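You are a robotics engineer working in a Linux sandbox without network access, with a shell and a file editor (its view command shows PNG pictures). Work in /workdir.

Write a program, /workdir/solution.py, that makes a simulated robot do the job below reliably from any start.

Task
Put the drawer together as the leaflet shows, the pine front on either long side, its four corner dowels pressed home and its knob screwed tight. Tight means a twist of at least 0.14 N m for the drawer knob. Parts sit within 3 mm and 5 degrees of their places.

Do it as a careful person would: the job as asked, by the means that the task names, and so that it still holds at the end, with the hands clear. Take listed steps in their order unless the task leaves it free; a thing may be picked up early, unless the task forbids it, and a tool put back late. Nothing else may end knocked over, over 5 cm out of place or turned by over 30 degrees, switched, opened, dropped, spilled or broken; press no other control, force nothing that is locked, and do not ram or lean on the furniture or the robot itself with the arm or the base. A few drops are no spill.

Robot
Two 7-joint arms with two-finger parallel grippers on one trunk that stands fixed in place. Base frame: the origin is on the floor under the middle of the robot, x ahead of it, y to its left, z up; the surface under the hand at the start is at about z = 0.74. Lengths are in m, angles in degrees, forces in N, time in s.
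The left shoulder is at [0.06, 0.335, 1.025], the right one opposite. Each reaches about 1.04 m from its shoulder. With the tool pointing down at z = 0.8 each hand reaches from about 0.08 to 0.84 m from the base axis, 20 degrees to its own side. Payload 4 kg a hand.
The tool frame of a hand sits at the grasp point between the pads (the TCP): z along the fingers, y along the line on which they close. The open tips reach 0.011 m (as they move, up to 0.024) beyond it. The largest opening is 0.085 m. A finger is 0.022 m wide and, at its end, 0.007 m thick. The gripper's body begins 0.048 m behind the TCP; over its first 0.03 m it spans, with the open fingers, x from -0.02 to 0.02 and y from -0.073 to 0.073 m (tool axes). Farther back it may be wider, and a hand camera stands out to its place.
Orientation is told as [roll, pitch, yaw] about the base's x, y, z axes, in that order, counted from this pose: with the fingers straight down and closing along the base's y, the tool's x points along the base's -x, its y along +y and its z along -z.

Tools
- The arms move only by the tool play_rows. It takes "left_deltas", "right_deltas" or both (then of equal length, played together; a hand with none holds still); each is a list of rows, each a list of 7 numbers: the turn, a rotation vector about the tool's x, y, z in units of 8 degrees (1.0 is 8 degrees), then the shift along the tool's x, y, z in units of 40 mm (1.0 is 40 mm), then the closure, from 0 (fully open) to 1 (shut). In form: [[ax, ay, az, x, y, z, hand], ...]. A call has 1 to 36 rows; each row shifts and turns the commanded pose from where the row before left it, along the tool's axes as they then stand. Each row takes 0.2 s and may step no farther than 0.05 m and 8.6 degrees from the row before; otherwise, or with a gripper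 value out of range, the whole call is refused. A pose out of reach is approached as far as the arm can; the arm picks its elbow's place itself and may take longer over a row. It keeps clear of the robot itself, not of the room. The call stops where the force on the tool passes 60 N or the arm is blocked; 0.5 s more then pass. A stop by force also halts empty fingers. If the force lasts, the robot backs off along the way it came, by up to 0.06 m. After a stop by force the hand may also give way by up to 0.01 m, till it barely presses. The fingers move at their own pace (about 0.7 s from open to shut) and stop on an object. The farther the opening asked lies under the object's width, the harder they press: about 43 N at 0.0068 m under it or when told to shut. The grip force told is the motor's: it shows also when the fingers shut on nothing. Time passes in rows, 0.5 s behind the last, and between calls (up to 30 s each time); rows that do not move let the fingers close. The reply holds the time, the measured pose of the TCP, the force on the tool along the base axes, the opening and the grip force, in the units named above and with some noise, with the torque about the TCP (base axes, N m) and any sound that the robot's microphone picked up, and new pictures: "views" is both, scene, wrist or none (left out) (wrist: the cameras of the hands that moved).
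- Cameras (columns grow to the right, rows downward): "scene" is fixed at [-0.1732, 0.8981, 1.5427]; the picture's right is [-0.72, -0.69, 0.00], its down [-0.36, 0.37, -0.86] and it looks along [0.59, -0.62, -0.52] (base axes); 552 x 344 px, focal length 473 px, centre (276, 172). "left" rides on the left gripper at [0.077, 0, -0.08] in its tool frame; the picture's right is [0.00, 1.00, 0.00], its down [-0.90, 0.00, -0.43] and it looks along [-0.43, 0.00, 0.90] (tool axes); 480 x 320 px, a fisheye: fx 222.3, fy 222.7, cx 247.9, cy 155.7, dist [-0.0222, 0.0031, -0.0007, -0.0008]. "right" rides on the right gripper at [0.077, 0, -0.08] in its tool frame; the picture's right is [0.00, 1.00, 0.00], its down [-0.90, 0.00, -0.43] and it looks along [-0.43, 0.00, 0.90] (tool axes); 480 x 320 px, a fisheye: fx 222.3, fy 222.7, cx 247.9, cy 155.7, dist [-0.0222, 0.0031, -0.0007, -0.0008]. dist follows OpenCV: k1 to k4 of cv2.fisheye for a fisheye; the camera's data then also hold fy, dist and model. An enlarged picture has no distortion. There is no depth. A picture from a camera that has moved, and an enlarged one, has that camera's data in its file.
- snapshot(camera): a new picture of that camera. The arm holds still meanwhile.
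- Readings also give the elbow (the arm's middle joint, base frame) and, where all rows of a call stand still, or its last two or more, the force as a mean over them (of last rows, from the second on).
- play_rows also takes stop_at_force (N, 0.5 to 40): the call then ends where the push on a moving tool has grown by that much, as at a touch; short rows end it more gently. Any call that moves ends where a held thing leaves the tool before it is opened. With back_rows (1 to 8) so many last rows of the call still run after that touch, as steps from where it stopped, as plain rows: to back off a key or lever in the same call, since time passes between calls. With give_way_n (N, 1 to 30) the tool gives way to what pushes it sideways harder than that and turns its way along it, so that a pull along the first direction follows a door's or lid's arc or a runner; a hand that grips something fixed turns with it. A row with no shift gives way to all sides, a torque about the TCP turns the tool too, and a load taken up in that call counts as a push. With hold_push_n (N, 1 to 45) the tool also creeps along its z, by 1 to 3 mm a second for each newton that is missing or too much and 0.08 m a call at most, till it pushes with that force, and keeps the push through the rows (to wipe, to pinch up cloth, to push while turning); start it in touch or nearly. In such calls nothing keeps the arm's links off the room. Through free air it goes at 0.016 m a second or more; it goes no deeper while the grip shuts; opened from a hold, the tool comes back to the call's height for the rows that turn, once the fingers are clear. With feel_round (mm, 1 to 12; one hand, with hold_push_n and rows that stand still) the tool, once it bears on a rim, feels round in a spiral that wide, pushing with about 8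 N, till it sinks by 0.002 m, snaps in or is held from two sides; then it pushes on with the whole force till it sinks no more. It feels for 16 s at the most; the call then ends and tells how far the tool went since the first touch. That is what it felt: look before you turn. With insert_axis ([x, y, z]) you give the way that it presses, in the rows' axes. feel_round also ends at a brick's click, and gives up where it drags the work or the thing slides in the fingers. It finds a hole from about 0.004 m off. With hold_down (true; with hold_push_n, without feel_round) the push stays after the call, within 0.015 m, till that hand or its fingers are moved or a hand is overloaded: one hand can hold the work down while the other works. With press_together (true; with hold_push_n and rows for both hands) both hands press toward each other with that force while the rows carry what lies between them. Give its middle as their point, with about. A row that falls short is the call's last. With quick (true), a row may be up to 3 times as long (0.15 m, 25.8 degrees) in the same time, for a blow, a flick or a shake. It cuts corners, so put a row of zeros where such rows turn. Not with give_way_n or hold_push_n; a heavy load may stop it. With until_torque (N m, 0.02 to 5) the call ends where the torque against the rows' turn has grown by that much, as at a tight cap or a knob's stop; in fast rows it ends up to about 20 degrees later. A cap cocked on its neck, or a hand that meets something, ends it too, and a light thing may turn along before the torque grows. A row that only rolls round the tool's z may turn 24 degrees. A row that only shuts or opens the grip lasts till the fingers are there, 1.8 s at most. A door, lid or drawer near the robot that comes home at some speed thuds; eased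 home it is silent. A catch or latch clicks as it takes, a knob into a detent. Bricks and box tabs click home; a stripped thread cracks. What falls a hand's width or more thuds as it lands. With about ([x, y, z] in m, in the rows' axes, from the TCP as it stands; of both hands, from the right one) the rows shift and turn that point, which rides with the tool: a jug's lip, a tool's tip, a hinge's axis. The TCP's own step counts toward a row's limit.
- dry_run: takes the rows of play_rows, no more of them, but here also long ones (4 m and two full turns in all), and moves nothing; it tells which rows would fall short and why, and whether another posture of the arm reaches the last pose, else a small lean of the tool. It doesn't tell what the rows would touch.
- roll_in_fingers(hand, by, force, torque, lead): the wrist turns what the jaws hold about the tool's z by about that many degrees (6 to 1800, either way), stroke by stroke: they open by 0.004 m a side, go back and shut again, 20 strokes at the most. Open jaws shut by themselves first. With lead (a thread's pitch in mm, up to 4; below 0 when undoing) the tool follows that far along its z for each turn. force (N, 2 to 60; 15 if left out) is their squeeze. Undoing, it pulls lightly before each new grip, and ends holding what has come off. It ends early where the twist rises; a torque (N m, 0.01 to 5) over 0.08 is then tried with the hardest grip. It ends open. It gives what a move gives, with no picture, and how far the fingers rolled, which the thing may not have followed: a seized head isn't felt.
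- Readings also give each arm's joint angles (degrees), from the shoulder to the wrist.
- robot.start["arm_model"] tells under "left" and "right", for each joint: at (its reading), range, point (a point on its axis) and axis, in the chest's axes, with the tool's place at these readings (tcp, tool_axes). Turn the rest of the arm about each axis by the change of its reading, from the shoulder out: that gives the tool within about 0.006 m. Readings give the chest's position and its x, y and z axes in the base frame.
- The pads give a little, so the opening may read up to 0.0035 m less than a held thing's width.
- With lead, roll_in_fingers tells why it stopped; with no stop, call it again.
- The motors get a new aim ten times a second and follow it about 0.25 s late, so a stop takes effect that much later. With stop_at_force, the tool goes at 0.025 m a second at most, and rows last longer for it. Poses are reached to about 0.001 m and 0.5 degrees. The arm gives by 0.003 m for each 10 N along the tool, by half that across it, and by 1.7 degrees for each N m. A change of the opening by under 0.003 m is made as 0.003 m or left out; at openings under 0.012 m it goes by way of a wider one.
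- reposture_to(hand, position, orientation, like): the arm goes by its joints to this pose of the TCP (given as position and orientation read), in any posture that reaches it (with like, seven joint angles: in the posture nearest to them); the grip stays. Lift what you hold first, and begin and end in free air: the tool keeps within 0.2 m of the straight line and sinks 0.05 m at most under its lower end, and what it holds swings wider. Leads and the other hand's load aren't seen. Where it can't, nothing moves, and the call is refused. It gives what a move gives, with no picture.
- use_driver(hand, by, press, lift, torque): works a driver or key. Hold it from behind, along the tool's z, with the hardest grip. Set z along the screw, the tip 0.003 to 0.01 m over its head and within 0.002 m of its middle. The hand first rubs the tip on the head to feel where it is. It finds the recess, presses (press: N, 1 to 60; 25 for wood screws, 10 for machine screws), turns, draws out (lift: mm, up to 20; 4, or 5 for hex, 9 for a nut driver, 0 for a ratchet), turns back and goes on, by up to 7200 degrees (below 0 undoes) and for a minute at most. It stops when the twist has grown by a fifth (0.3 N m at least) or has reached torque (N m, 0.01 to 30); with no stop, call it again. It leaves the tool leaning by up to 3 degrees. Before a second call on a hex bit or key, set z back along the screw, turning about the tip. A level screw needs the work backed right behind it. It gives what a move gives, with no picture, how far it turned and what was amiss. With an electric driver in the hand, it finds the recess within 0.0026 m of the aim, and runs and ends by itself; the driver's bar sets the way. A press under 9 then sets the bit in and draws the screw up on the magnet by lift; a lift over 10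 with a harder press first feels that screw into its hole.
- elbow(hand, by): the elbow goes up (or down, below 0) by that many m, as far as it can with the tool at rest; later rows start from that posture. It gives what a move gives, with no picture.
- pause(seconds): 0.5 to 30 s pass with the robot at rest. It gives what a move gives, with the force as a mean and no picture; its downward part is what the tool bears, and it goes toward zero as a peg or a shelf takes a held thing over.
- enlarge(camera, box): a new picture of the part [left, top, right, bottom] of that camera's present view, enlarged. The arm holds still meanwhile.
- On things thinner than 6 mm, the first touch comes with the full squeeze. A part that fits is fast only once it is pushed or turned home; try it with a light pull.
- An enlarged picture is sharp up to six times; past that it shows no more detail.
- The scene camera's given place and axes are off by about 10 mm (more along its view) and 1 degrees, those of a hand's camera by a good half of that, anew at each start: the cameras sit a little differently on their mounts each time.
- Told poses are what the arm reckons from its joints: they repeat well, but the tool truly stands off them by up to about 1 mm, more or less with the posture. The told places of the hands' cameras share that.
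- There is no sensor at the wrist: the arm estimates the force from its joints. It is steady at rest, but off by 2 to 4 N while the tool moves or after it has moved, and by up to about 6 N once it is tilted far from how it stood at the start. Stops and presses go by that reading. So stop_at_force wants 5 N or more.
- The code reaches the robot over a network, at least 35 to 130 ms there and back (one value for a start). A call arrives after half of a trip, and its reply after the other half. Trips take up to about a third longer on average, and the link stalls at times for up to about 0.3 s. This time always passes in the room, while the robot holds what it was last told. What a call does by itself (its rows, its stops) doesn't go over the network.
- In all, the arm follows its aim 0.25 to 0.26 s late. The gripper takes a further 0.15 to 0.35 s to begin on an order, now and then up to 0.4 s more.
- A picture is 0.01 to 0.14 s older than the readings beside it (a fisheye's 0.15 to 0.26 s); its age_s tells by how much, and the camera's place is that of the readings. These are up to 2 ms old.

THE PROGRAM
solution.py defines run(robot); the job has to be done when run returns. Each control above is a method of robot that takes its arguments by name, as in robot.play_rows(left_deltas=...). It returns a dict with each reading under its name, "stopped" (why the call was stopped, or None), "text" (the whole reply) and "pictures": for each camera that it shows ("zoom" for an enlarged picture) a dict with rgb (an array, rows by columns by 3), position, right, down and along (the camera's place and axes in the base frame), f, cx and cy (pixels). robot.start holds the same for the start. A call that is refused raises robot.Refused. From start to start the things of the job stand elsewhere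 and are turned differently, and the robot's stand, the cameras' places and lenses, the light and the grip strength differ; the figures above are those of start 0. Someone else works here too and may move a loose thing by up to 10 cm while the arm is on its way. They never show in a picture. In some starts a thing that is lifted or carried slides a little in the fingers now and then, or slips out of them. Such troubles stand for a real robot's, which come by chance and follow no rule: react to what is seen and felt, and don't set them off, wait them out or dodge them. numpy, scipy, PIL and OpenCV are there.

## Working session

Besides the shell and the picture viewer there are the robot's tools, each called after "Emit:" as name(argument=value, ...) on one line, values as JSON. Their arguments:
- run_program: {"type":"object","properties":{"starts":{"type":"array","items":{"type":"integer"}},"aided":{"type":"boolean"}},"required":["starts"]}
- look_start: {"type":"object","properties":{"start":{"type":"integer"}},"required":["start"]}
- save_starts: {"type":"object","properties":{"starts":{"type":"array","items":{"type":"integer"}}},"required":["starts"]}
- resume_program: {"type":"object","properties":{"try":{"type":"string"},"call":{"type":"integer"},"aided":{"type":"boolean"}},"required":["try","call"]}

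Start 0 reads:
clock: 0.0
left_position: [0.5485, 0.5143, 1.0002]
left_orientation: [0.1, 0.0, 0.0]
left_wrist_force: [0.0, 0.0, 0.0]
left_moment: [0.0, 0.0, 0.0]
left_width: 0.0853
left_grasp_force: 0.1
left_joint angles: [3.1, 34.9, 43.3, 74.0, -23.3, 79.9, -141.1]
left_elbow: [0.304, 0.324, 1.367]
right_position: [0.4552, -0.0648, 1.0152]
right_orientation: [0.0, -0.1, -0.1]
right_wrist_force: [0.0, 0.0, 0.0]
right_moment: [0.0, 0.0, 0.0]
right_width: 0.0853
right_grasp_force: 0.1
right_joint angles: [20.0, 25.9, -21.6, 80.7, 9.7, 75.1, 137.8]
right_elbow: [0.2329, -0.2732, 1.404]
chest position: [-0.0001, 0.0, 1.0249]
chest axes: [[1.0, 0.0004, 0.0], [-0.0004, 1.0, 0.0], [0.0, 0.0, 1.0]]
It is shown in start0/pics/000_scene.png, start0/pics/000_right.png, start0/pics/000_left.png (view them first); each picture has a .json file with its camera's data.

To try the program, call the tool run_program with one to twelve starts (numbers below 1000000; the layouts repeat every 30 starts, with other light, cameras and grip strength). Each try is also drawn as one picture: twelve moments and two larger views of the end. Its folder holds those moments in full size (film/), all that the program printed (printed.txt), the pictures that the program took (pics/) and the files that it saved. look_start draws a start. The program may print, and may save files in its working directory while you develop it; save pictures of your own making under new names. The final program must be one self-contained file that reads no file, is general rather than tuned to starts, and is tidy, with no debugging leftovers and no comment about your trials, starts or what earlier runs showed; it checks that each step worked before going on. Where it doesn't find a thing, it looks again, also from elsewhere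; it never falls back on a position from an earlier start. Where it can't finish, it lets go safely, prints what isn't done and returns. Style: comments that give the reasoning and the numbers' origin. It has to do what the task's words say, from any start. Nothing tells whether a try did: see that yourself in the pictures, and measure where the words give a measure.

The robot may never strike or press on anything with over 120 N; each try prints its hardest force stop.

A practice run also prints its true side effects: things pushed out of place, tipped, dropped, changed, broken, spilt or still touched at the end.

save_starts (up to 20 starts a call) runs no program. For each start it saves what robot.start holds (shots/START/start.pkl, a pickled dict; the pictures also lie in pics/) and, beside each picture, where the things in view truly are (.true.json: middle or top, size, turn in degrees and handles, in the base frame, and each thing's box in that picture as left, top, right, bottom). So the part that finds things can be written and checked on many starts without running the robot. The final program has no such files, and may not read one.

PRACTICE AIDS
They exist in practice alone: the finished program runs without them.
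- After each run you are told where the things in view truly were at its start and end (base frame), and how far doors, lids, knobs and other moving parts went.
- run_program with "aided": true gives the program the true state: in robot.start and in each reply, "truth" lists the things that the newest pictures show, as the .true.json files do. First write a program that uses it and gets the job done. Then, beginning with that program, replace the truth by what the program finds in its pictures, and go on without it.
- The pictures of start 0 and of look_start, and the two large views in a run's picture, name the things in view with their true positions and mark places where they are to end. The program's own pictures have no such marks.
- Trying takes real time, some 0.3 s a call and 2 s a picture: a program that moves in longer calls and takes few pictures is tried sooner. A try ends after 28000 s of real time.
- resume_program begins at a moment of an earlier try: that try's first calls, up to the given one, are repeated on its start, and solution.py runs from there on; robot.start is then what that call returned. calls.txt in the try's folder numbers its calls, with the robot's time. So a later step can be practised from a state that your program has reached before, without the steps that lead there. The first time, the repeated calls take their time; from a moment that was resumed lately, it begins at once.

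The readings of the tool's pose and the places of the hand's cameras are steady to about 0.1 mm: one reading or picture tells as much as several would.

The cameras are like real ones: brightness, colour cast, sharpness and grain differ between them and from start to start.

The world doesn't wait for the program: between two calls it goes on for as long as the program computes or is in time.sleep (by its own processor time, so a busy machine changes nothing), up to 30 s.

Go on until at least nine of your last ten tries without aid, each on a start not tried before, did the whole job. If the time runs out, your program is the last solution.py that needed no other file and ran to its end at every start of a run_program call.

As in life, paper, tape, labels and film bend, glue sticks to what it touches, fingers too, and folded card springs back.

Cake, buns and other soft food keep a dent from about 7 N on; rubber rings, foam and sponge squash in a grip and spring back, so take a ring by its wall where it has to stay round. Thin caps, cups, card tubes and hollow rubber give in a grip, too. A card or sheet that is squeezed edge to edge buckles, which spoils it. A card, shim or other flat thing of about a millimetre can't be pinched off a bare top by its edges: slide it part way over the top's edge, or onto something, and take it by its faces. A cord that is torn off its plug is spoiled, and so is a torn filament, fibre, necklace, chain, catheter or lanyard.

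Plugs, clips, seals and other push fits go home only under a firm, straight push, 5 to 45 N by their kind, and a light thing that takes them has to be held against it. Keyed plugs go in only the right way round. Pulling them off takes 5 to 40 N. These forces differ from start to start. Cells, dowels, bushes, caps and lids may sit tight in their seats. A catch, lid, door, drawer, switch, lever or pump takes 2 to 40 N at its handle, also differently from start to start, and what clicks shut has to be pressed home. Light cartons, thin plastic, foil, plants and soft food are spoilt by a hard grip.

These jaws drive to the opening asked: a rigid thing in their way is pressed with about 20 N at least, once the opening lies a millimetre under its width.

```bash
cd /workdir; ls -laR . | head -50; cat start0/pics/*.json; nproc; free -g; python3 -c "import cv2, scipy, numpy; print(cv2.__version__, scipy.__version__, numpy.__version__)"
```

```text
.:
total 16
drwxr-xr-x  4 agent agent 4096 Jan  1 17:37 .
drwxr-xr-x 22 root  root  4096 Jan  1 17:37 ..
drwxr-xr-x  2 agent agent 4096 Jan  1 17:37 pics
drwxr-xr-x  3 agent agent 4096 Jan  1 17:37 start0

./pics:
total 8
drwxr-xr-x 2 agent agent 4096 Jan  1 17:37 .
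drwxr-xr-x 4 agent agent 4096 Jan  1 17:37 ..

./start0:
total 12
drwxr-xr-x 3 agent agent 4096 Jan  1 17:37 .
drwxr-xr-x 4 agent agent 4096 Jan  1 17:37 ..
drwxr-xr-x 2 agent agent 4096 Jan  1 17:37 pics

./start0/pics:
total 812
drwxr-xr-x 2 agent agent   4096 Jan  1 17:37 .
drwxr-xr-x 3 agent agent   4096 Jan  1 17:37 ..
-rw-r--r-- 1 agent agent    270 Jan  1  1970 000_left.json
-rw-r--r-- 1 agent agent 241267 Jan  1  1970 000_left.png
-rw-r--r-- 1 agent agent    272 Jan  1  1970 000_right.json
-rw-r--r-- 1 agent agent 240386 Jan  1  1970 000_right.png
-rw-r--r-- 1 agent agent    198 Jan  1  1970 000_scene.json
-rw-r--r-- 1 agent agent 324096 Jan  1  1970 000_scene.png
{"position": [0.473, 0.5139, 1.0801], "right": [0.0012, 1.0, 0.0036], "down": [0.9033, -0.0026, 0.429], "along": [0.429, 0.0026, -0.9033], "f": 222.3, "cx": 247.9, "cy": 155.7, "fy": 222.7, "dist": [-0.0222, 0.0031, -0.0007, -0.0008], "model": "fisheye", "age_s": 0.207}{"position": [0.377, -0.0647, 1.0946], "right": [0.0023, 1.0, 0.0003], "down": [0.902, -0.0022, 0.4316], "along": [0.4316, -0.0007, -0.902], "f": 222.3, "cx": 247.9, "cy": 155.7, "fy": 222.7, "dist": [-0.0222, 0.0031, -0.0007, -0.0008], "model": "fisheye", "age_s": 0.233}{"position": [-0.1732, 0.8981, 1.5427], "right": [-0.7221, -0.6918, 0.0], "down": [-0.3579, 0.3736, -0.8558], "along": [0.592, -0.618, -0.5173], "f": 472.6, "cx": 276.0, "cy": 172.0, "age_s": 0.107}2
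               total        used        free      shared  buff/cache   available
Mem:               3           0           3           0           0           3
Swap:              0           0           0
4.12.0 1.16.1 2.3.5
```

View /workdir/start0/pics/000_scene.png

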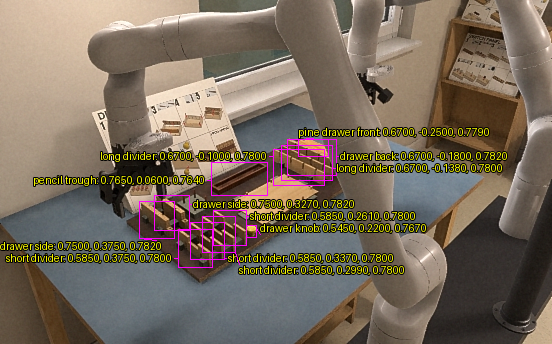

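View /workdir/start0/pics/000_right.png

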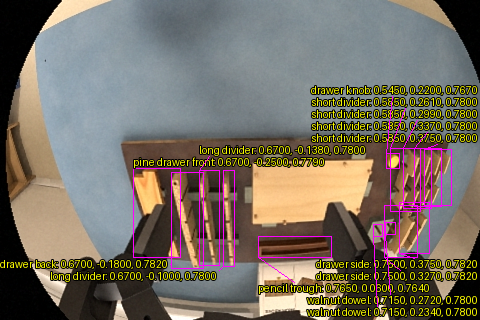

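View /workdir/start0/pics/000_left.png

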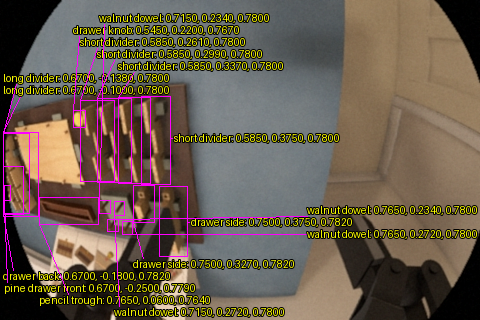

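Emit:
save_starts(starts=[0,1,2,3,4,5,6,7,8,9])

```text
shots/0: start.pkl, pics/000_scene.true.json, pics/000_right.true.json, pics/000_left.true.json
shots/1: start.pkl, pics/000_scene.true.json, pics/000_right.true.json, pics/000_left.true.json
shots/2: start.pkl, pics/000_scene.true.json, pics/000_right.true.json, pics/000_left.true.json
shots/3: start.pkl, pics/000_scene.true.json, pics/000_right.true.json, pics/000_left.true.json
shots/4: start.pkl, pics/000_scene.true.json, pics/000_right.true.json, pics/000_left.true.json
shots/5: start.pkl, pics/000_scene.true.json, pics/000_right.true.json, pics/000_left.true.json
shots/6: start.pkl, pics/000_scene.true.json, pics/000_right.true.json, pics/000_left.true.json
shots/7: start.pkl, pics/000_scene.true.json, pics/000_right.true.json, pics/000_left.true.json
shots/8: start.pkl, pics/000_scene.true.json, pics/000_right.true.json, pics/000_left.true.json
shots/9: start.pkl, pics/000_scene.true.json, pics/000_right.true.json, pics/000_left.true.json
```

Emit:
look_start(start=1)

```text
clock: 0.0
left_position: [0.4436, 0.3132, 1.0757]
left_orientation: [0.0, 0.1, 0.1]
left_wrist_force: [0.0, 0.0, 0.0]
left_moment: [0.0, 0.0, 0.0]
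left_width: 0.0851
left_grasp_force: 0.1
left_joint angles: [46.9, 13.7, 57.1, 91.0, -11.6, 81.7, -168.9]
left_elbow: [0.1379, 0.2589, 1.4321]
right_position: [0.376, -0.0211, 1.068]
right_orientation: [0.0, 0.0, -0.1]
right_wrist_force: [0.0, 0.0, 0.0]
right_moment: [0.0, 0.0, 0.0]
right_width: 0.0851
right_grasp_force: 0.1
right_joint angles: [41.0, 18.3, -4.5, 80.4, 1.4, 81.3, 134.4]
right_elbow: [0.163, -0.2478, 1.425]
chest position: [0.0001, 0.0, 1.0247]
chest axes: [[1.0, 0.0, 0.0], [0.0, 1.0, 0.0], [0.0, 0.0, 1.0]]
pictures: runs/002_start1/pics/000_scene.png, runs/002_start1/pics/000_right.png, runs/002_start1/pics/000_left.png
```

```bash
cd /workdir; python3 -c "
import json,pickle
for c in ['scene','right','left']:
    print(c); 
    d=json.load(open(f'shots/0/pics/000_{c}.true.json'))
    print(json.dumps(d)[:6000])
s=pickle.load(open('shots/0/start.pkl','rb'))
for k,v in s.items():
    if k!='pictures': print(k,v)
print({k:{a:(b if a!='rgb' else b.shape) for a,b in v.items()} for k,v in s['pictures'].items()})
"
```

```text
scene
{"time_s": 0.0, "things": [{"name": "drawer side", "centre": [0.75, 0.375, 0.782], "size": [0.012, 0.14, 0.048], "yaw": -90.0, "tilt": 0, "foot_top_z": [0.758, 0.806], "box": [139, 201, 174, 238]}, {"name": "drawer side", "centre": [0.75, 0.327, 0.782], "size": [0.012, 0.14, 0.048], "yaw": 90.0, "tilt": 0, "foot_top_z": [0.758, 0.806], "box": [154, 195, 189, 230]}, {"name": "drawer back", "centre": [0.67, -0.18, 0.782], "size": [0.23, 0.012, 0.048], "yaw": 0.0, "tilt": 0, "foot_top_z": [0.758, 0.806], "box": [287, 139, 336, 175]}, {"name": "pine drawer front", "centre": [0.67, -0.25, 0.779], "size": [0.23, 0.048, 0.023], "yaw": 0.0, "tilt": 0, "foot_top_z": [0.767, 0.79], "box": [298, 139, 328, 156]}, {"name": "long divider", "centre":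 [0.67, -0.1, 0.78], "size": [0.213, 0.006, 0.044], "yaw": 0.0, "tilt": 0, "foot_top_z": [0.758, 0.802], "box": [273, 149, 324, 185]}, {"name": "long divider", "centre": [0.67, -0.138, 0.78], "size": [0.213, 0.006, 0.044], "yaw": 0.0, "tilt": 0, "foot_top_z": [0.758, 0.802], "box": [281, 145, 332, 180]}, {"name": "short divider", "centre": [0.585, 0.375, 0.78], "size": [0.006, 0.123, 0.044], "yaw": -90.0, "tilt": 0, "foot_top_z": [0.758, 0.802], "box": [178, 229, 212, 267]}, {"name": "short divider", "centre": [0.585, 0.337, 0.78], "size": [0.006, 0.123, 0.044], "yaw": -90.0, "tilt": 0, "foot_top_z": [0.758, 0.802], "box": [190, 222, 224, 259]}, {"name": "short divider", "centre": [0.585, 0.299, 0.78], "size": [0.006, 0.123, 0.044], "yaw": -90.0, "tilt": 0, "foot_top_z": [0.758, 0.802], "box": [202, 216, 235, 252]}, {"name": "short divider", "centre": [0.585, 0.261, 0.78], "size": [0.006, 0.123, 0.044], "yaw": -90.0, "tilt": 0, "foot_top_z": [0.758, 0.802], "box": [213, 210, 246, 245]}, {"name": "pencil trough", "centre": [0.765, 0.06, 0.764], "size": [0.203, 0.037, 0.018], "yaw": -90.0, "tilt": 0, "foot_top_z": [0.755, 0.773], "box": [211, 162, 267, 195]}, {"name": "drawer knob", "centre": [0.545, 0.22, 0.767], "size": [0.026, 0.026, 0.024], "yaw": -90.0, "tilt": 0, "foot_top_z": [0.755, 0.779], "box": [246, 225, 256, 237]}, {"name": "walnut dowel", "centre": [0.715, 0.272, 0.78], "size": [0.006, 0.006, 0.043], "yaw": -90.0, "tilt": 0, "foot_top_z": [0.759, 0.802]}, {"name": "walnut dowel", "centre": [0.765, 0.272, 0.78], "size": [0.006, 0.006, 0.043], "yaw": -90.0, "tilt": 0, "foot_top_z": [0.759, 0.802]}, {"name": "walnut dowel", "centre": [0.715, 0.234, 0.78], "size": [0.006, 0.006, 0.043], "yaw": -90.0, "tilt": 0, "foot_top_z": [0.759, 0.802]}, {"name": "walnut dowel",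 "centre": [0.765, 0.234, 0.78], "size": [0.006, 0.006, 0.043], "yaw": -90.0, "tilt": 0, "foot_top_z": [0.759, 0.802]}]}
right
{"time_s": 0.0, "things": [{"name": "drawer side", "centre": [0.75, 0.375, 0.782], "size": [0.012, 0.14, 0.048], "yaw": -90.0, "tilt": 0, "foot_top_z": [0.758, 0.806], "box": [399, 202, 429, 253]}, {"name": "drawer side", "centre": [0.75, 0.327, 0.782], "size": [0.012, 0.14, 0.048], "yaw": 90.0, "tilt": 0, "foot_top_z": [0.758, 0.806], "box": [384, 205, 417, 257]}, {"name": "drawer back", "centre": [0.67, -0.18, 0.782], "size": [0.23, 0.012, 0.048], "yaw": 0.0, "tilt": 0, "foot_top_z": [0.758, 0.806], "box": [171, 172, 203, 268]}, {"name": "pine drawer front", "centre": [0.67, -0.25, 0.779], "size": [0.23, 0.048, 0.023], "yaw": 0.0, "tilt": 0, "foot_top_z": [0.767, 0.79], "box": [133, 168, 180, 257]}, {"name": "long divider", "centre": [0.67, -0.1, 0.78], "size": [0.213, 0.006, 0.044], "yaw": 0.0, "tilt": 0, "foot_top_z": [0.758, 0.802], "box": [223, 170, 234, 266]}, {"name": "long divider", "centre": [0.67, -0.138, 0.78], "size": [0.213, 0.006, 0.044], "yaw": 0.0, "tilt": 0, "foot_top_z": [0.758, 0.802], "box": [199, 170, 219, 265]}, {"name": "short divider", "centre": [0.585, 0.375, 0.78], "size": [0.006, 0.123, 0.044], "yaw": -90.0, "tilt": 0, "foot_top_z": [0.758, 0.802], "box": [424, 149, 451, 205]}, {"name": "short divider", "centre": [0.585, 0.337, 0.78], "size": [0.006, 0.123, 0.044], "yaw": -90.0, "tilt": 0, "foot_top_z": [0.758, 0.802], "box": [414, 148, 441, 206]}, {"name": "short divider", "centre": [0.585, 0.299, 0.78], "size": [0.006, 0.123, 0.044], "yaw": -90.0, "tilt": 0, "foot_top_z": [0.758, 0.802], "box": [403, 148, 431, 208]}, {"name": "short divider", "centre": [0.585, 0.261, 0.78], "size": [0.006, 0.123, 0.044], "yaw": -90.0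, "tilt": 0, "foot_top_z": [0.758, 0.802], "box": [390, 148, 420, 211]}, {"name": "pencil trough", "centre": [0.765, 0.06, 0.764], "size": [0.203, 0.037, 0.018], "yaw": -90.0, "tilt": 0, "foot_top_z": [0.755, 0.773], "box": [258, 236, 331, 257]}, {"name": "drawer knob", "centre": [0.545, 0.22, 0.767], "size": [0.026, 0.026, 0.024], "yaw": -90.0, "tilt": 0, "foot_top_z": [0.755, 0.779], "box": [386, 153, 399, 168]}, {"name": "walnut dowel", "centre": [0.715, 0.272, 0.78], "size": [0.006, 0.006, 0.043], "yaw": -90.0, "tilt": 0, "foot_top_z": [0.759, 0.802], "box": [385, 222, 395, 234]}, {"name": "walnut dowel", "centre": [0.765, 0.272, 0.78], "size": [0.006, 0.006, 0.043], "yaw": -90.0, "tilt": 0, "foot_top_z": [0.759, 0.802]}, {"name": "walnut dowel", "centre": [0.715, 0.234, 0.78], "size": [0.006, 0.006, 0.043], "yaw": -90.0, "tilt": 0, "foot_top_z": [0.759, 0.802], "box": [373, 224, 382, 236]}, {"name": "walnut dowel", "centre": [0.765, 0.234, 0.78], "size": [0.006, 0.006, 0.043], "yaw": -90.0, "tilt": 0, "foot_top_z": [0.759, 0.802]}]}
left
{"time_s": 0.0, "things": [{"name": "drawer side", "centre": [0.75, 0.375, 0.782], "size": [0.012, 0.14, 0.048], "yaw": -90.0, "tilt": 0, "foot_top_z": [0.758, 0.806], "box": [159, 186, 187, 256]}, {"name": "drawer side", "centre": [0.75, 0.327, 0.782], "size": [0.012, 0.14, 0.048], "yaw": 90.0, "tilt": 0, "foot_top_z": [0.758, 0.806], "box": [133, 185, 154, 222]}, {"name": "drawer back", "centre": [0.67, -0.18, 0.782], "size": [0.23, 0.012, 0.048], "yaw": 0.0, "tilt": 0, "foot_top_z": [0.758, 0.806], "box": [3, 166, 23, 214]}, {"name": "pine drawer front", "centre": [0.67, -0.25, 0.779], "size": [0.23, 0.048, 0.023], "yaw": 0.0, "tilt": 0, "foot_top_z": [0.767, 0.79], "box": [4, 185, 10, 200]}, {"name": "long divider", "centre": [0.67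, -0.1, 0.78], "size": [0.213, 0.006, 0.044], "yaw": 0.0, "tilt": 0, "foot_top_z": [0.758, 0.802], "box": [3, 132, 38, 216]}, {"name": "long divider", "centre": [0.67, -0.138, 0.78], "size": [0.213, 0.006, 0.044], "yaw": 0.0, "tilt": 0, "foot_top_z": [0.758, 0.802], "box": [3, 133, 29, 213]}, {"name": "short divider", "centre": [0.585, 0.375, 0.78], "size": [0.006, 0.123, 0.044], "yaw": -90.0, "tilt": 0, "foot_top_z": [0.758, 0.802], "box": [141, 96, 170, 184]}, {"name": "short divider", "centre": [0.585, 0.337, 0.78], "size": [0.006, 0.123, 0.044], "yaw": -90.0, "tilt": 0, "foot_top_z": [0.758, 0.802], "box": [118, 97, 150, 183]}, {"name": "short divider", "centre": [0.585, 0.299, 0.78], "size": [0.006, 0.123, 0.044], "yaw": -90.0, "tilt": 0, "foot_top_z": [0.758, 0.802], "box": [97, 98, 131, 182]}, {"name": "short divider", "centre": [0.585, 0.261, 0.78], "size": [0.006, 0.123, 0.044], "yaw": -90.0, "tilt": 0, "foot_top_z": [0.758, 0.802], "box": [80, 100, 114, 181]}, {"name": "pencil trough", "centre": [0.765, 0.06, 0.764], "size": [0.203, 0.037, 0.018], "yaw": -90.0, "tilt": 0, "foot_top_z": [0.755, 0.773], "box": [39, 197, 98, 224]}, {"name": "drawer knob", "centre": [0.545, 0.22, 0.767], "size": [0.026, 0.026, 0.024], "yaw": -90.0, "tilt": 0, "foot_top_z": [0.755, 0.779], "box": [73, 110, 85, 127]}, {"name": "walnut dowel", "centre": [0.715, 0.272, 0.78], "size": [0.006, 0.006, 0.043], "yaw": -90.0, "tilt": 0, "foot_top_z": [0.759, 0.802], "box": [114, 201, 124, 215]}, {"name": "walnut dowel", "centre": [0.765, 0.272, 0.78], "size": [0.006, 0.006, 0.043], "yaw": -90.0, "tilt": 0, "foot_top_z": [0.759, 0.802], "box": [122, 221, 132, 234]}, {"name": "walnut dowel", "centre": [0.715, 0.234, 0.78], "size": [0.006, 0.006, 0.043], "yaw": -90.0, "tilt": 0, "foot_top_z": [0.759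, 0.802], "box": [99, 200, 110, 213]}, {"name": "walnut dowel", "centre": [0.765, 0.234, 0.78], "size": [0.006, 0.006, 0.043], "yaw": -90.0, "tilt": 0, "foot_top_z": [0.759, 0.802], "box": [107, 219, 118, 231]}]}
stopped None
text clock: 0.0
left_position: [0.5485, 0.5143, 1.0002]
left_orientation: [0.1, 0.0, 0.0]
left_wrist_force: [0.0, 0.0, 0.0]
left_moment: [0.0, 0.0, 0.0]
left_width: 0.0853
left_grasp_force: 0.1
left_joint angles: [3.1, 34.9, 43.3, 74.0, -23.3, 79.9, -141.1]
left_elbow: [0.304, 0.324, 1.367]
right_position: [0.4552, -0.0648, 1.0152]
right_orientation: [0.0, -0.1, -0.1]
right_wrist_force: [0.0, 0.0, 0.0]
right_moment: [0.0, 0.0, 0.0]
right_width: 0.0853
right_grasp_force: 0.1
right_joint angles: [20.0, 25.9, -21.6, 80.7, 9.7, 75.1, 137.8]
right_elbow: [0.2329, -0.2732, 1.404]
chest position: [-0.0001, 0.0, 1.0249]
chest axes: [[1.0, 0.0004, 0.0], [-0.0004, 1.0, 0.0], [0.0, 0.0, 1.0]]
clock 0.0
left_position [0.5485, 0.5143, 1.0002]
left_orientation [0.1, 0.0, 0.0]
left_wrist_force [0.0, 0.0, 0.0]
left_moment [0.0, 0.0, 0.0]
left_width 0.0853
left_grasp_force 0.1
left_joint angles [3.1, 34.9, 43.3, 74.0, -23.3, 79.9, -141.1]
left_elbow [0.304, 0.324, 1.367]
right_position [0.4552, -0.0648, 1.0152]
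right_orientation [0.0, -0.1, -0.1]
right_wrist_force [0.0, 0.0, 0.0]
right_moment [0.0, 0.0, 0.0]
right_width 0.0853
right_grasp_force 0.1
right_joint angles [20.0, 25.9, -21.6, 80.7, 9.7, 75.1, 137.8]
right_elbow [0.2329, -0.2732, 1.404]
chest position [-0.0001, 0.0, 1.0249]
chest axes [[1.0, 0.0004, 0.0], [-0.0004, 1.0, 0.0], [0.0, 0.0, 1.0]]
arm_model {'left': {'at': [3.08, 34.93, 43.25, 73.99, -23.34, 79.87, -141.09], 'range': [[-175.0, 175.0], [-126.0, 126.0], [-175.0, 175.0], [2.0, 145.0], [-175.0, 175.0], [-117.0, 117.0], [-175.0, 175.0]], 'point': [[0.06, 0.33, -0.1284], [0.0603, 0.3354, 0.0], [0.1809, 0.3353, 0.1725], [0.3045, 0.324, 0.3425], [0.4676, 0.448, 0.3035], [0.5488, 0.5134, 0.285], [0.5488, 0.5137, 0.1176]], 'axis': [[0.0, 0.0, -1.0], [0.0537, 0.9986, 0.0], [0.5718, -0.0307, 0.8198], [-0.5218, 0.7575, 0.3923], [0.7662, 0.6184, -0.1747], [-0.6277, 0.7784, 0.0024], [-0.0007, 0.0026, -1.0]], 'slides': [False, False, False, False, False, False, False], 'tcp': [0.5487, 0.5141, -0.0245], 'tool_axes': [[-1.0, 0.0005, 0.0007], [0.0005, 1.0, 0.0026], [-0.0007, 0.0026, -1.0]]}, 'right': {'at': [19.96, 25.93, -21.58, 80.72, 9.69, 75.09, 137.85], 'range': [[-175.0, 175.0], [-126.0, 126.0], [-175.0, 175.0], [2.0, 145.0], [-175.0, 175.0], [-117.0, 117.0], [-175.0, 175.0]], 'point': [[0.06, -0.33, -0.1284], [0.0618, -0.3351, 0.0], [0.1505, -0.3096, 0.1892], [0.2329, -0.2734, 0.3794], [0.3786, -0.1337, 0.327], [0.4546, -0.065, 0.2999], [0.4548, -0.065, 0.1324]], 'axis': [[0.0, 0.0, 1.0], [-0.3414, 0.9399, 0.0], [-0.411, -0.1493, -0.8993], [-0.6284, 0.7611, 0.1608], [-0.7181, -0.647, 0.2563], [-0.6698, 0.7426, -0.0018], [-0.002, 0.0007, 1.0]], 'slides': [False, False, False, False, False, False, False], 'tcp': [0.4551, -0.0651, -0.0096], 'tool_axes': [[-1.0, 0.0018, -0.002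], [0.0018, 1.0, -0.0007], [0.002, -0.0007, -1.0]]}}
{'scene': {'position': array([-0.1732,  0.8981,  1.5427]), 'right': array([-0.7221, -0.6918,  0.    ]), 'down': array([-0.3579,  0.3736, -0.8558]), 'along': array([ 0.592 , -0.618 , -0.5173]), 'f': 472.6, 'cx': 276.0, 'cy': 172.0, 'age_s': 0.107, 'rgb': (344, 552, 3)}, 'right': {'position': array([ 0.377 , -0.0647,  1.0946]), 'right': array([2.3e-03, 1.0e+00, 3.0e-04]), 'down': array([ 0.902 , -0.0022,  0.4316]), 'along': array([ 4.316e-01, -7.000e-04, -9.020e-01]), 'f': 222.3, 'cx': 247.9, 'cy': 155.7, 'fy': 222.7, 'dist': array([-0.0222,  0.0031, -0.0007, -0.0008]), 'model': 'fisheye', 'age_s': 0.233, 'rgb': (320, 480, 3)}, 'left': {'position': array([0.473 , 0.5139, 1.0801]), 'right': array([0.0012, 1.    , 0.0036]), 'down': array([ 0.9033, -0.0026,  0.429 ]), 'along': array([ 0.429 ,  0.0026, -0.9033]), 'f': 222.3, 'cx': 247.9, 'cy': 155.7, 'fy': 222.7, 'dist': array([-0.0222,  0.0031, -0.0007, -0.0008]), 'model': 'fisheye', 'age_s': 0.207, 'rgb': (320, 480, 3)}}
```

View /workdir/runs/002_start1/pics/000_scene.png

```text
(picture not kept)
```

Emit:
save_starts(starts=[10,11,12,13,14,15,16,17,18,19,20,21,22,23,24,25,26,27,28,29])

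```text
shots/10: start.pkl, pics/000_scene.true.json, pics/000_right.true.json, pics/000_left.true.json
shots/11: start.pkl, pics/000_scene.true.json, pics/000_right.true.json, pics/000_left.true.json
shots/12: start.pkl, pics/000_scene.true.json, pics/000_right.true.json, pics/000_left.true.json
shots/13: start.pkl, pics/000_scene.true.json, pics/000_right.true.json, pics/000_left.true.json
shots/14: start.pkl, pics/000_scene.true.json, pics/000_right.true.json, pics/000_left.true.json
shots/15: start.pkl, pics/000_scene.true.json, pics/000_right.true.json, pics/000_left.true.json
shots/16: start.pkl, pics/000_scene.true.json, pics/000_right.true.json, pics/000_left.true.json
shots/17: start.pkl, pics/000_scene.true.json, pics/000_right.true.json, pics/000_left.true.json
shots/18: start.pkl, pics/000_scene.true.json, pics/000_right.true.json, pics/000_left.true.json
shots/19: start.pkl, pics/000_scene.true.json, pics/000_right.true.json, pics/000_left.true.json
shots/20: start.pkl, pics/000_scene.true.json, pics/000_right.true.json, pics/000_left.true.json
shots/21: start.pkl, pics/000_scene.true.json, pics/000_right.true.json, pics/000_left.true.json
shots/22: start.pkl, pics/000_scene.true.json, pics/000_right.true.json, pics/000_left.true.json
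shots/23: start.pkl, pics/000_scene.true.json, pics/000_right.true.json, pics/000_left.true.json
shots/24: start.pkl, pics/000_scene.true.json, pics/000_right.true.json, pics/000_left.true.json
shots/25: start.pkl, pics/000_scene.true.json, pics/000_right.true.json, pics/000_left.true.json
shots/26: start.pkl, pics/000_scene.true.json, pics/000_right.true.json, pics/000_left.true.json
shots/27: start.pkl, pics/000_scene.true.json, pics/000_right.true.json, pics/000_left.true.json
shots/28: start.pkl, pics/000_scene.true.json, pics/000_right.true.json, pics/000_left.true.json
shots/29: start.pkl, pics/000_scene.true.json, pics/000_right.true.json, pics/000_left.true.json
```

```bash
cd /workdir; cat > summ.py <<'E'
import json,pickle,sys
import numpy as np
for s in map(int,sys.argv[1:]):
    seen={}
    for c in ['scene','right','left']:
        for t in json.load(open(f'shots/{s}/pics/000_{c}.true.json'))['things']:
            seen[(t['name'],tuple(t['centre']))]=t
    st=pickle.load(open(f'shots/{s}/start.pkl','rb'))
    print('==',s,st['left_position'],st['right_position'],st['pictures']['scene']['position'],st['chest position'])
    for k in sorted(seen):
        t=seen[k]; print('  ',{a:b for a,b in t.items() if a not in('box',)}.values())
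E
python3 summ.py 0 1 2 3 4 5
```

```text
== 0 [0.5485, 0.5143, 1.0002] [0.4552, -0.0648, 1.0152] [-0.1732  0.8981  1.5427] [-0.0001, 0.0, 1.0249]
   dict_values(['drawer back', [0.67, -0.18, 0.782], [0.23, 0.012, 0.048], 0.0, 0, [0.758, 0.806]])
   dict_values(['drawer knob', [0.545, 0.22, 0.767], [0.026, 0.026, 0.024], -90.0, 0, [0.755, 0.779]])
   dict_values(['drawer side', [0.75, 0.327, 0.782], [0.012, 0.14, 0.048], 90.0, 0, [0.758, 0.806]])
   dict_values(['drawer side', [0.75, 0.375, 0.782], [0.012, 0.14, 0.048], -90.0, 0, [0.758, 0.806]])
   dict_values(['long divider', [0.67, -0.138, 0.78], [0.213, 0.006, 0.044], 0.0, 0, [0.758, 0.802]])
   dict_values(['long divider', [0.67, -0.1, 0.78], [0.213, 0.006, 0.044], 0.0, 0, [0.758, 0.802]])
   dict_values(['pencil trough', [0.765, 0.06, 0.764], [0.203, 0.037, 0.018], -90.0, 0, [0.755, 0.773]])
   dict_values(['pine drawer front', [0.67, -0.25, 0.779], [0.23, 0.048, 0.023], 0.0, 0, [0.767, 0.79]])
   dict_values(['short divider', [0.585, 0.261, 0.78], [0.006, 0.123, 0.044], -90.0, 0, [0.758, 0.802]])
   dict_values(['short divider', [0.585, 0.299, 0.78], [0.006, 0.123, 0.044], -90.0, 0, [0.758, 0.802]])
   dict_values(['short divider', [0.585, 0.337, 0.78], [0.006, 0.123, 0.044], -90.0, 0, [0.758, 0.802]])
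   dict_values(['short divider', [0.585, 0.375, 0.78], [0.006, 0.123, 0.044], -90.0, 0, [0.758, 0.802]])
   dict_values(['walnut dowel', [0.715, 0.234, 0.78], [0.006, 0.006, 0.043], -90.0, 0, [0.759, 0.802]])
   dict_values(['walnut dowel', [0.715, 0.272, 0.78], [0.006, 0.006, 0.043], -90.0, 0, [0.759, 0.802]])
   dict_values(['walnut dowel', [0.765, 0.234, 0.78], [0.006, 0.006, 0.043], -90.0, 0, [0.759, 0.802]])
   dict_values(['walnut dowel', [0.765, 0.272, 0.78], [0.006, 0.006, 0.043], -90.0, 0, [0.759, 0.802]])
== 1 [0.4436, 0.3132, 1.0757] [0.376, -0.0211, 1.068] [ 0.3725 -0.4805  1.5463] [0.0001, 0.0, 1.0247]
   dict_values(['drawer back', [0.67, -0.18, 0.782], [0.23, 0.012, 0.048], 0.0, 0, [0.758, 0.806]])
   dict_values(['drawer board', [0.67, 0.06, 0.756], [0.72, 0.32, 0.033], -90.0, 0, [0.74, 0.773]])
   dict_values(['drawer bottom', [0.615, 0.06, 0.764], [0.23, 0.14, 0.019], -90.0, 0, [0.755, 0.774]])
   dict_values(['drawer knob', [0.589, 0.229, 0.767], [0.026, 0.026, 0.024], 77.0, 0, [0.755, 0.779]])
   dict_values(['drawer side', [0.75, 0.327, 0.782], [0.012, 0.14, 0.048], 90.0, 0, [0.758, 0.806]])
   dict_values(['drawer side', [0.75, 0.375, 0.782], [0.012, 0.14, 0.048], -90.0, 0, [0.758, 0.806]])
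   dict_values(['long divider', [0.67, -0.138, 0.78], [0.213, 0.006, 0.044], 0.0, 0, [0.758, 0.802]])
   dict_values(['long divider', [0.67, -0.1, 0.78], [0.213, 0.006, 0.044], 0.0, 0, [0.758, 0.802]])
   dict_values(['pencil trough', [0.757, 0.038, 0.764], [0.203, 0.037, 0.018], 88.0, 0, [0.755, 0.773]])
   dict_values(['pine drawer front', [0.67, -0.25, 0.779], [0.23, 0.048, 0.023], 0.0, 0, [0.767, 0.79]])
   dict_values(['short divider', [0.585, 0.261, 0.78], [0.006, 0.123, 0.044], -90.0, 0, [0.758, 0.802]])
   dict_values(['short divider', [0.585, 0.299, 0.78], [0.006, 0.123, 0.044], -90.0, 0, [0.758, 0.802]])
   dict_values(['short divider', [0.585, 0.337, 0.78], [0.006, 0.123, 0.044], -90.0, 0, [0.758, 0.802]])
   dict_values(['short divider', [0.585, 0.375, 0.78], [0.006, 0.123, 0.044], -90.0, 0, [0.758, 0.802]])
== 2 [0.4616, 0.287, 1.0481] [0.5257, -0.1365, 0.9938] [ 0.4223 -0.6651  1.4839] [0.0, -0.0001, 1.0248]
   dict_values(['drawer back', [0.67, -0.28, 0.782], [0.23, 0.012, 0.048], 0.0, 0, [0.758, 0.806]])
   dict_values(['drawer knob', [0.545, 0.12, 0.767], [0.026, 0.026, 0.024], -90.0, 0, [0.755, 0.779]])
   dict_values(['drawer side', [0.75, 0.227, 0.782], [0.012, 0.14, 0.048], 90.0, 0, [0.758, 0.806]])
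   dict_values(['drawer side', [0.75, 0.275, 0.782], [0.012, 0.14, 0.048], -90.0, 0, [0.758, 0.806]])
   dict_values(['long divider', [0.67, -0.238, 0.78], [0.213, 0.006, 0.044], 0.0, 0, [0.758, 0.802]])
   dict_values(['long divider', [0.67, -0.2, 0.78], [0.213, 0.006, 0.044], 0.0, 0, [0.758, 0.802]])
   dict_values(['pencil trough', [0.725, -0.011, 0.764], [0.203, 0.037, 0.018], -89.0, 0, [0.755, 0.773]])
   dict_values(['pine drawer front', [0.67, -0.35, 0.779], [0.23, 0.048, 0.023], 0.0, 0, [0.767, 0.79]])
   dict_values(['short divider', [0.585, 0.161, 0.78], [0.006, 0.123, 0.044], -90.0, 0, [0.758, 0.802]])
   dict_values(['short divider', [0.585, 0.199, 0.78], [0.006, 0.123, 0.044], -90.0, 0, [0.758, 0.802]])
   dict_values(['short divider', [0.585, 0.237, 0.78], [0.006, 0.123, 0.044], -90.0, 0, [0.758, 0.802]])
   dict_values(['short divider', [0.585, 0.275, 0.78], [0.006, 0.123, 0.044], -90.0, 0, [0.758, 0.802]])
   dict_values(['walnut dowel', [0.715, 0.134, 0.78], [0.006, 0.006, 0.043], -90.0, 0, [0.759, 0.802]])
   dict_values(['walnut dowel', [0.715, 0.172, 0.78], [0.006, 0.006, 0.043], -90.0, 0, [0.759, 0.802]])
   dict_values(['walnut dowel', [0.765, 0.134, 0.78], [0.006, 0.006, 0.043], -90.0, 0, [0.759, 0.802]])
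   dict_values(['walnut dowel', [0.765, 0.172, 0.78], [0.006, 0.006, 0.043], -90.0, 0, [0.759, 0.802]])
== 3 [0.531, 0.2581, 1.0244] [0.512, -0.1839, 1.0084] [0.164  0.7851 1.6615] [0.0, -0.0001, 1.0249]
   dict_values(['drawer back', [0.67, -0.28, 0.782], [0.23, 0.012, 0.048], 0.0, 0, [0.758, 0.806]])
   dict_values(['drawer knob', [0.545, 0.12, 0.767], [0.026, 0.026, 0.024], -90.0, 0, [0.755, 0.779]])
   dict_values(['drawer side', [0.75, 0.227, 0.782], [0.012, 0.14, 0.048], 90.0, 0, [0.758, 0.806]])
   dict_values(['drawer side', [0.75, 0.275, 0.782], [0.012, 0.14, 0.048], -90.0, 0, [0.758, 0.806]])
   dict_values(['long divider', [0.67, -0.238, 0.78], [0.213, 0.006, 0.044], 0.0, 0, [0.758, 0.802]])
   dict_values(['long divider', [0.67, -0.2, 0.78], [0.213, 0.006, 0.044], 0.0, 0, [0.758, 0.802]])
   dict_values(['pencil trough', [0.765, -0.04, 0.764], [0.203, 0.037, 0.018], -90.0, 0, [0.755, 0.773]])
   dict_values(['pine drawer front', [0.67, -0.35, 0.779], [0.23, 0.048, 0.023], 0.0, 0, [0.767, 0.79]])
   dict_values(['short divider', [0.585, 0.161, 0.78], [0.006, 0.123, 0.044], -90.0, 0, [0.758, 0.802]])
   dict_values(['short divider', [0.585, 0.199, 0.78], [0.006, 0.123, 0.044], -90.0, 0, [0.758, 0.802]])
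   dict_values(['short divider', [0.585, 0.237, 0.78], [0.006, 0.123, 0.044], -90.0, 0, [0.758, 0.802]])
   dict_values(['short divider', [0.585, 0.275, 0.78], [0.006, 0.123, 0.044], -90.0, 0, [0.758, 0.802]])
   dict_values(['walnut dowel', [0.715, 0.134, 0.78], [0.006, 0.006, 0.043], -90.0, 0, [0.759, 0.802]])
   dict_values(['walnut dowel', [0.715, 0.172, 0.78], [0.006, 0.006, 0.043], -90.0, 0, [0.759, 0.802]])
   dict_values(['walnut dowel', [0.765, 0.134, 0.78], [0.006, 0.006, 0.043], -90.0, 0, [0.759, 0.802]])
   dict_values(['walnut dowel', [0.765, 0.172, 0.78], [0.006, 0.006, 0.043], -90.0, 0, [0.759, 0.802]])
== 4 [0.456, 0.4313, 1.0518] [0.3752, -0.025, 1.0103] [ 0.4323 -0.6501  1.3794] [-0.0, 0.0001, 1.0246]
   dict_values(['drawer back', [0.62, -0.18, 0.782], [0.23, 0.012, 0.048], 0.0, 0, [0.758, 0.806]])
   dict_values(['drawer board', [0.62, 0.06, 0.756], [0.72, 0.32, 0.033], -90.0, 0, [0.74, 0.773]])
   dict_values(['drawer bottom', [0.565, 0.06, 0.764], [0.23, 0.14, 0.019], -90.0, 0, [0.755, 0.774]])
   dict_values(['drawer knob', [0.53, 0.22, 0.767], [0.026, 0.026, 0.024], 130.0, 0, [0.755, 0.779]])
   dict_values(['drawer side', [0.7, 0.327, 0.782], [0.012, 0.14, 0.048], 90.0, 0, [0.758, 0.806]])
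   dict_values(['drawer side', [0.7, 0.375, 0.782], [0.012, 0.14, 0.048], -90.0, 0, [0.758, 0.806]])
   dict_values(['long divider', [0.62, -0.138, 0.78], [0.213, 0.006, 0.044], 0.0, 0, [0.758, 0.802]])
   dict_values(['long divider', [0.62, -0.1, 0.78], [0.213, 0.006, 0.044], 0.0, 0, [0.758, 0.802]])
   dict_values(['pencil trough', [0.715, 0.06, 0.764], [0.203, 0.037, 0.018], -90.0, 0, [0.755, 0.773]])
   dict_values(['pine drawer front', [0.62, -0.25, 0.779], [0.23, 0.048, 0.023], 0.0, 0, [0.767, 0.79]])
   dict_values(['short divider', [0.535, 0.261, 0.78], [0.006, 0.123, 0.044], -90.0, 0, [0.758, 0.802]])
   dict_values(['short divider', [0.535, 0.299, 0.78], [0.006, 0.123, 0.044], -90.0, 0, [0.758, 0.802]])
   dict_values(['short divider', [0.535, 0.337, 0.78], [0.006, 0.123, 0.044], -90.0, 0, [0.758, 0.802]])
   dict_values(['short divider', [0.535, 0.375, 0.78], [0.006, 0.123, 0.044], -90.0, 0, [0.758, 0.802]])
   dict_values(['walnut dowel', [0.665, 0.272, 0.78], [0.006, 0.006, 0.043], -90.0, 0, [0.759, 0.802]])
== 5 [0.5228, 0.346, 0.992] [0.527, -0.1303, 1.0118] [0.3631 0.6691 1.9041] [0.0, -0.0, 1.0248]
   dict_values(['drawer back', [0.67, -0.23, 0.782], [0.23, 0.012, 0.048], 0.0, 0, [0.758, 0.806]])
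   dict_values(['drawer bottom', [0.615, 0.01, 0.764], [0.23, 0.14, 0.019], -90.0, 0, [0.755, 0.774]])
   dict_values(['drawer knob', [0.533, 0.158, 0.767], [0.026, 0.026, 0.024], -109.0, 0, [0.755, 0.779]])
   dict_values(['drawer side', [0.75, 0.277, 0.782], [0.012, 0.14, 0.048], 90.0, 0, [0.758, 0.806]])
   dict_values(['drawer side', [0.75, 0.325, 0.782], [0.012, 0.14, 0.048], -90.0, 0, [0.758, 0.806]])
   dict_values(['long divider', [0.67, -0.188, 0.78], [0.213, 0.006, 0.044], 0.0, 0, [0.758, 0.802]])
   dict_values(['long divider', [0.67, -0.15, 0.78], [0.213, 0.006, 0.044], 0.0, 0, [0.758, 0.802]])
   dict_values(['pencil trough', [0.762, 0.03, 0.764], [0.203, 0.037, 0.018], 71.0, 0, [0.755, 0.773]])
   dict_values(['pine drawer front', [0.67, -0.3, 0.779], [0.23, 0.048, 0.023], 0.0, 0, [0.767, 0.79]])
   dict_values(['short divider', [0.585, 0.211, 0.78], [0.006, 0.123, 0.044], -90.0, 0, [0.758, 0.802]])
   dict_values(['short divider', [0.585, 0.249, 0.78], [0.006, 0.123, 0.044], -90.0, 0, [0.758, 0.802]])
   dict_values(['short divider', [0.585, 0.287, 0.78], [0.006, 0.123, 0.044], -90.0, 0, [0.758, 0.802]])
   dict_values(['short divider', [0.585, 0.325, 0.78], [0.006, 0.123, 0.044], -90.0, 0, [0.758, 0.802]])
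   dict_values(['walnut dowel', [0.715, 0.184, 0.78], [0.006, 0.006, 0.043], -90.0, 0, [0.759, 0.802]])
   dict_values(['walnut dowel', [0.715, 0.222, 0.78], [0.006, 0.006, 0.043], -90.0, 0, [0.759, 0.802]])
   dict_values(['walnut dowel', [0.765, 0.184, 0.78], [0.006, 0.006, 0.043], -90.0, 0, [0.759, 0.802]])
```

```bash
cd /workdir; cat > summ2.py <<'E'
import json,pickle,sys
import numpy as np
for s in range(30):
    seen={}
    for c in ['scene','right','left']:
        for t in json.load(open(f'shots/{s}/pics/000_{c}.true.json'))['things']:
            seen.setdefault(t['name'],set()).add((tuple(t['centre'][:2]),t['yaw']))
    st=pickle.load(open(f'shots/{s}/start.pkl','rb'))
    print(s,'back',seen.get('drawer back'),'knob',seen.get('drawer knob'),'tr',seen.get('pencil trough'),'bot',seen.get('drawer bottom'), 'fr',seen.get('pine drawer front'),[k for k in seen if k.split()[-1] not in ('back','knob','trough','bottom','front','divider','side','dowel','board')])
E
python3 summ2.py
python3 -c "
import cv2,numpy as np
ims=[cv2.imread(f'shots/{s}/pics/000_scene.png') for s in range(12)]
cv2.imwrite('pics/m.png',np.vstack([np.hstack(ims[i*3:i*3+3]) for i in range(4)]))
"
```

```text
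0 back {((0.67, -0.18), 0.0)} knob {((0.545, 0.22), -90.0)} tr {((0.765, 0.06), -90.0)} bot None fr {((0.67, -0.25), 0.0)} []
1 back {((0.67, -0.18), 0.0)} knob {((0.589, 0.229), 77.0)} tr {((0.757, 0.038), 88.0)} bot {((0.615, 0.06), -90.0)} fr {((0.67, -0.25), 0.0)} []
2 back {((0.67, -0.28), 0.0)} knob {((0.545, 0.12), -90.0)} tr {((0.725, -0.011), -89.0)} bot None fr {((0.67, -0.35), 0.0)} []
3 back {((0.67, -0.28), 0.0)} knob {((0.545, 0.12), -90.0)} tr {((0.765, -0.04), -90.0)} bot None fr {((0.67, -0.35), 0.0)} []
4 back {((0.62, -0.18), 0.0)} knob {((0.53, 0.22), 130.0)} tr {((0.715, 0.06), -90.0)} bot {((0.565, 0.06), -90.0)} fr {((0.62, -0.25), 0.0)} []
5 back {((0.67, -0.23), 0.0)} knob {((0.533, 0.158), -109.0)} tr {((0.762, 0.03), 71.0)} bot {((0.615, 0.01), -90.0)} fr {((0.67, -0.3), 0.0)} []
6 back {((0.67, -0.23), 0.0)} knob {((0.545, 0.17), -90.0)} tr {((0.796, 0.04), 93.0)} bot {((0.615, 0.01), -90.0)} fr {((0.67, -0.3), 0.0)} []
7 back {((0.62, -0.28), 0.0)} knob {((0.549, 0.113), 63.0)} tr {((0.705, -0.031), 77.0)} bot {((0.565, -0.04), -90.0)} fr {((0.62, -0.35), 0.0)} []
8 back {((0.67, -0.18), 0.0)} knob {((0.53, 0.212), -57.0)} tr {((0.765, 0.06), -90.0)} bot None fr {((0.67, -0.25), 0.0)} []
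9 back {((0.62, -0.23), 0.0)} knob {((0.51, 0.157), 65.0)} tr {((0.715, 0.01), -90.0)} bot {((0.565, 0.01), -90.0)} fr {((0.62, -0.3), 0.0)} []
10 back {((0.67, -0.23), 0.0)} knob {((0.545, 0.17), -90.0)} tr {((0.765, 0.01), -90.0)} bot {((0.615, 0.01), -90.0)} fr {((0.67, -0.3), 0.0)} []
11 back {((0.62, -0.23), 0.0)} knob {((0.495, 0.17), -90.0)} tr {((0.692, 0.025), 102.0)} bot {((0.565, 0.01), -90.0)} fr {((0.62, -0.3), 0.0)} []
12 back {((0.67, -0.28), 0.0)} knob {((0.597, 0.109), 169.0)} tr {((0.765, -0.04), -90.0)} bot None fr {((0.67, -0.35), 0.0)} []
13 back {((0.67, -0.13), 0.0)} knob {((0.545, 0.27), -90.0)} tr {((0.805, 0.198), -87.0)} bot {((0.615, 0.11), -90.0)} fr {((0.67, -0.2), 0.0)} []
14 back {((0.67, -0.18), 0.0)} knob {((0.545, 0.22), -90.0)} tr {((0.746, 0.021), 99.0)} bot None fr {((0.67, -0.25), 0.0)} []
15 back {((0.67, -0.33), 0.0)} knob {((0.545, 0.07), -90.0)} tr {((0.791, -0.044), 96.0)} bot {((0.615, -0.09), -90.0)} fr {((0.67, -0.4), 0.0)} []
16 back {((0.67, -0.13), 0.0)} knob {((0.582, 0.272), -127.0)} tr {((0.787, 0.069), 96.0)} bot {((0.615, 0.11), -90.0)} fr {((0.67, -0.2), 0.0)} []
17 back {((0.67, -0.23), 0.0)} knob {((0.545, 0.17), -90.0)} tr {((0.765, 0.01), -90.0)} bot None fr {((0.67, -0.3), 0.0)} []
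18 back {((0.62, -0.28), 0.0)} knob {((0.495, 0.12), -90.0)} tr {((0.745, -0.074), -87.0)} bot {((0.565, -0.04), -90.0)} fr {((0.62, -0.35), 0.0)} []
19 back {((0.67, -0.13), 0.0)} knob {((0.586, 0.272), -96.0)} tr {((0.782, 0.104), -106.0)} bot None fr {((0.67, -0.2), 0.0)} []
20 back {((0.67, -0.23), 0.0)} knob {((0.545, 0.17), -90.0)} tr {((0.765, 0.01), -90.0)} bot {((0.615, 0.01), -90.0)} fr {((0.67, -0.3), 0.0)} []
21 back {((0.62, -0.13), 0.0)} knob {((0.495, 0.27), -90.0)} tr {((0.682, 0.078), -88.0)} bot {((0.565, 0.11), -90.0)} fr {((0.62, -0.2), 0.0)} []
22 back {((0.67, -0.23), 0.0)} knob {((0.599, 0.162), -152.0)} tr {((0.774, -0.022), -104.0)} bot {((0.615, 0.01), -90.0)} fr {((0.67, -0.3), 0.0)} []
23 back {((0.67, -0.23), 0.0)} knob {((0.545, 0.17), -90.0)} tr {((0.765, 0.01), -90.0)} bot None fr {((0.67, -0.3), 0.0)} []
24 back {((0.67, -0.18), 0.0)} knob {((0.545, 0.22), -90.0)} tr {((0.765, 0.06), -90.0)} bot {((0.615, 0.06), -90.0)} fr {((0.67, -0.25), 0.0)} []
25 back {((0.62, -0.13), 0.0)} knob {((0.523, 0.253), 173.0)} tr {((0.715, 0.11), -90.0)} bot {((0.565, 0.11), -90.0)} fr {((0.62, -0.2), 0.0)} []
26 back {((0.67, -0.23), 0.0)} knob {((0.554, 0.174), -118.0)} tr {((0.765, 0.01), -90.0)} bot None fr {((0.67, -0.3), 0.0)} []
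27 back {((0.512, -0.001), 95.0)} knob {((0.545, 0.17), -90.0)} tr {((0.765, 0.01), -90.0)} bot {((0.615, 0.01), -90.0)} fr {((0.67, -0.3), 0.0)} []
28 back {((0.67, -0.18), 0.0)} knob {((0.545, 0.22), -90.0)} tr {((0.765, 0.06), -90.0)} bot None fr {((0.67, -0.25), 0.0)} []
29 back {((0.62, -0.18), 0.0)} knob {((0.518, 0.215), -143.0)} tr {((0.715, 0.06), -90.0)} bot {((0.565, 0.06), -90.0)} fr {((0.62, -0.25), 0.0)} []
```

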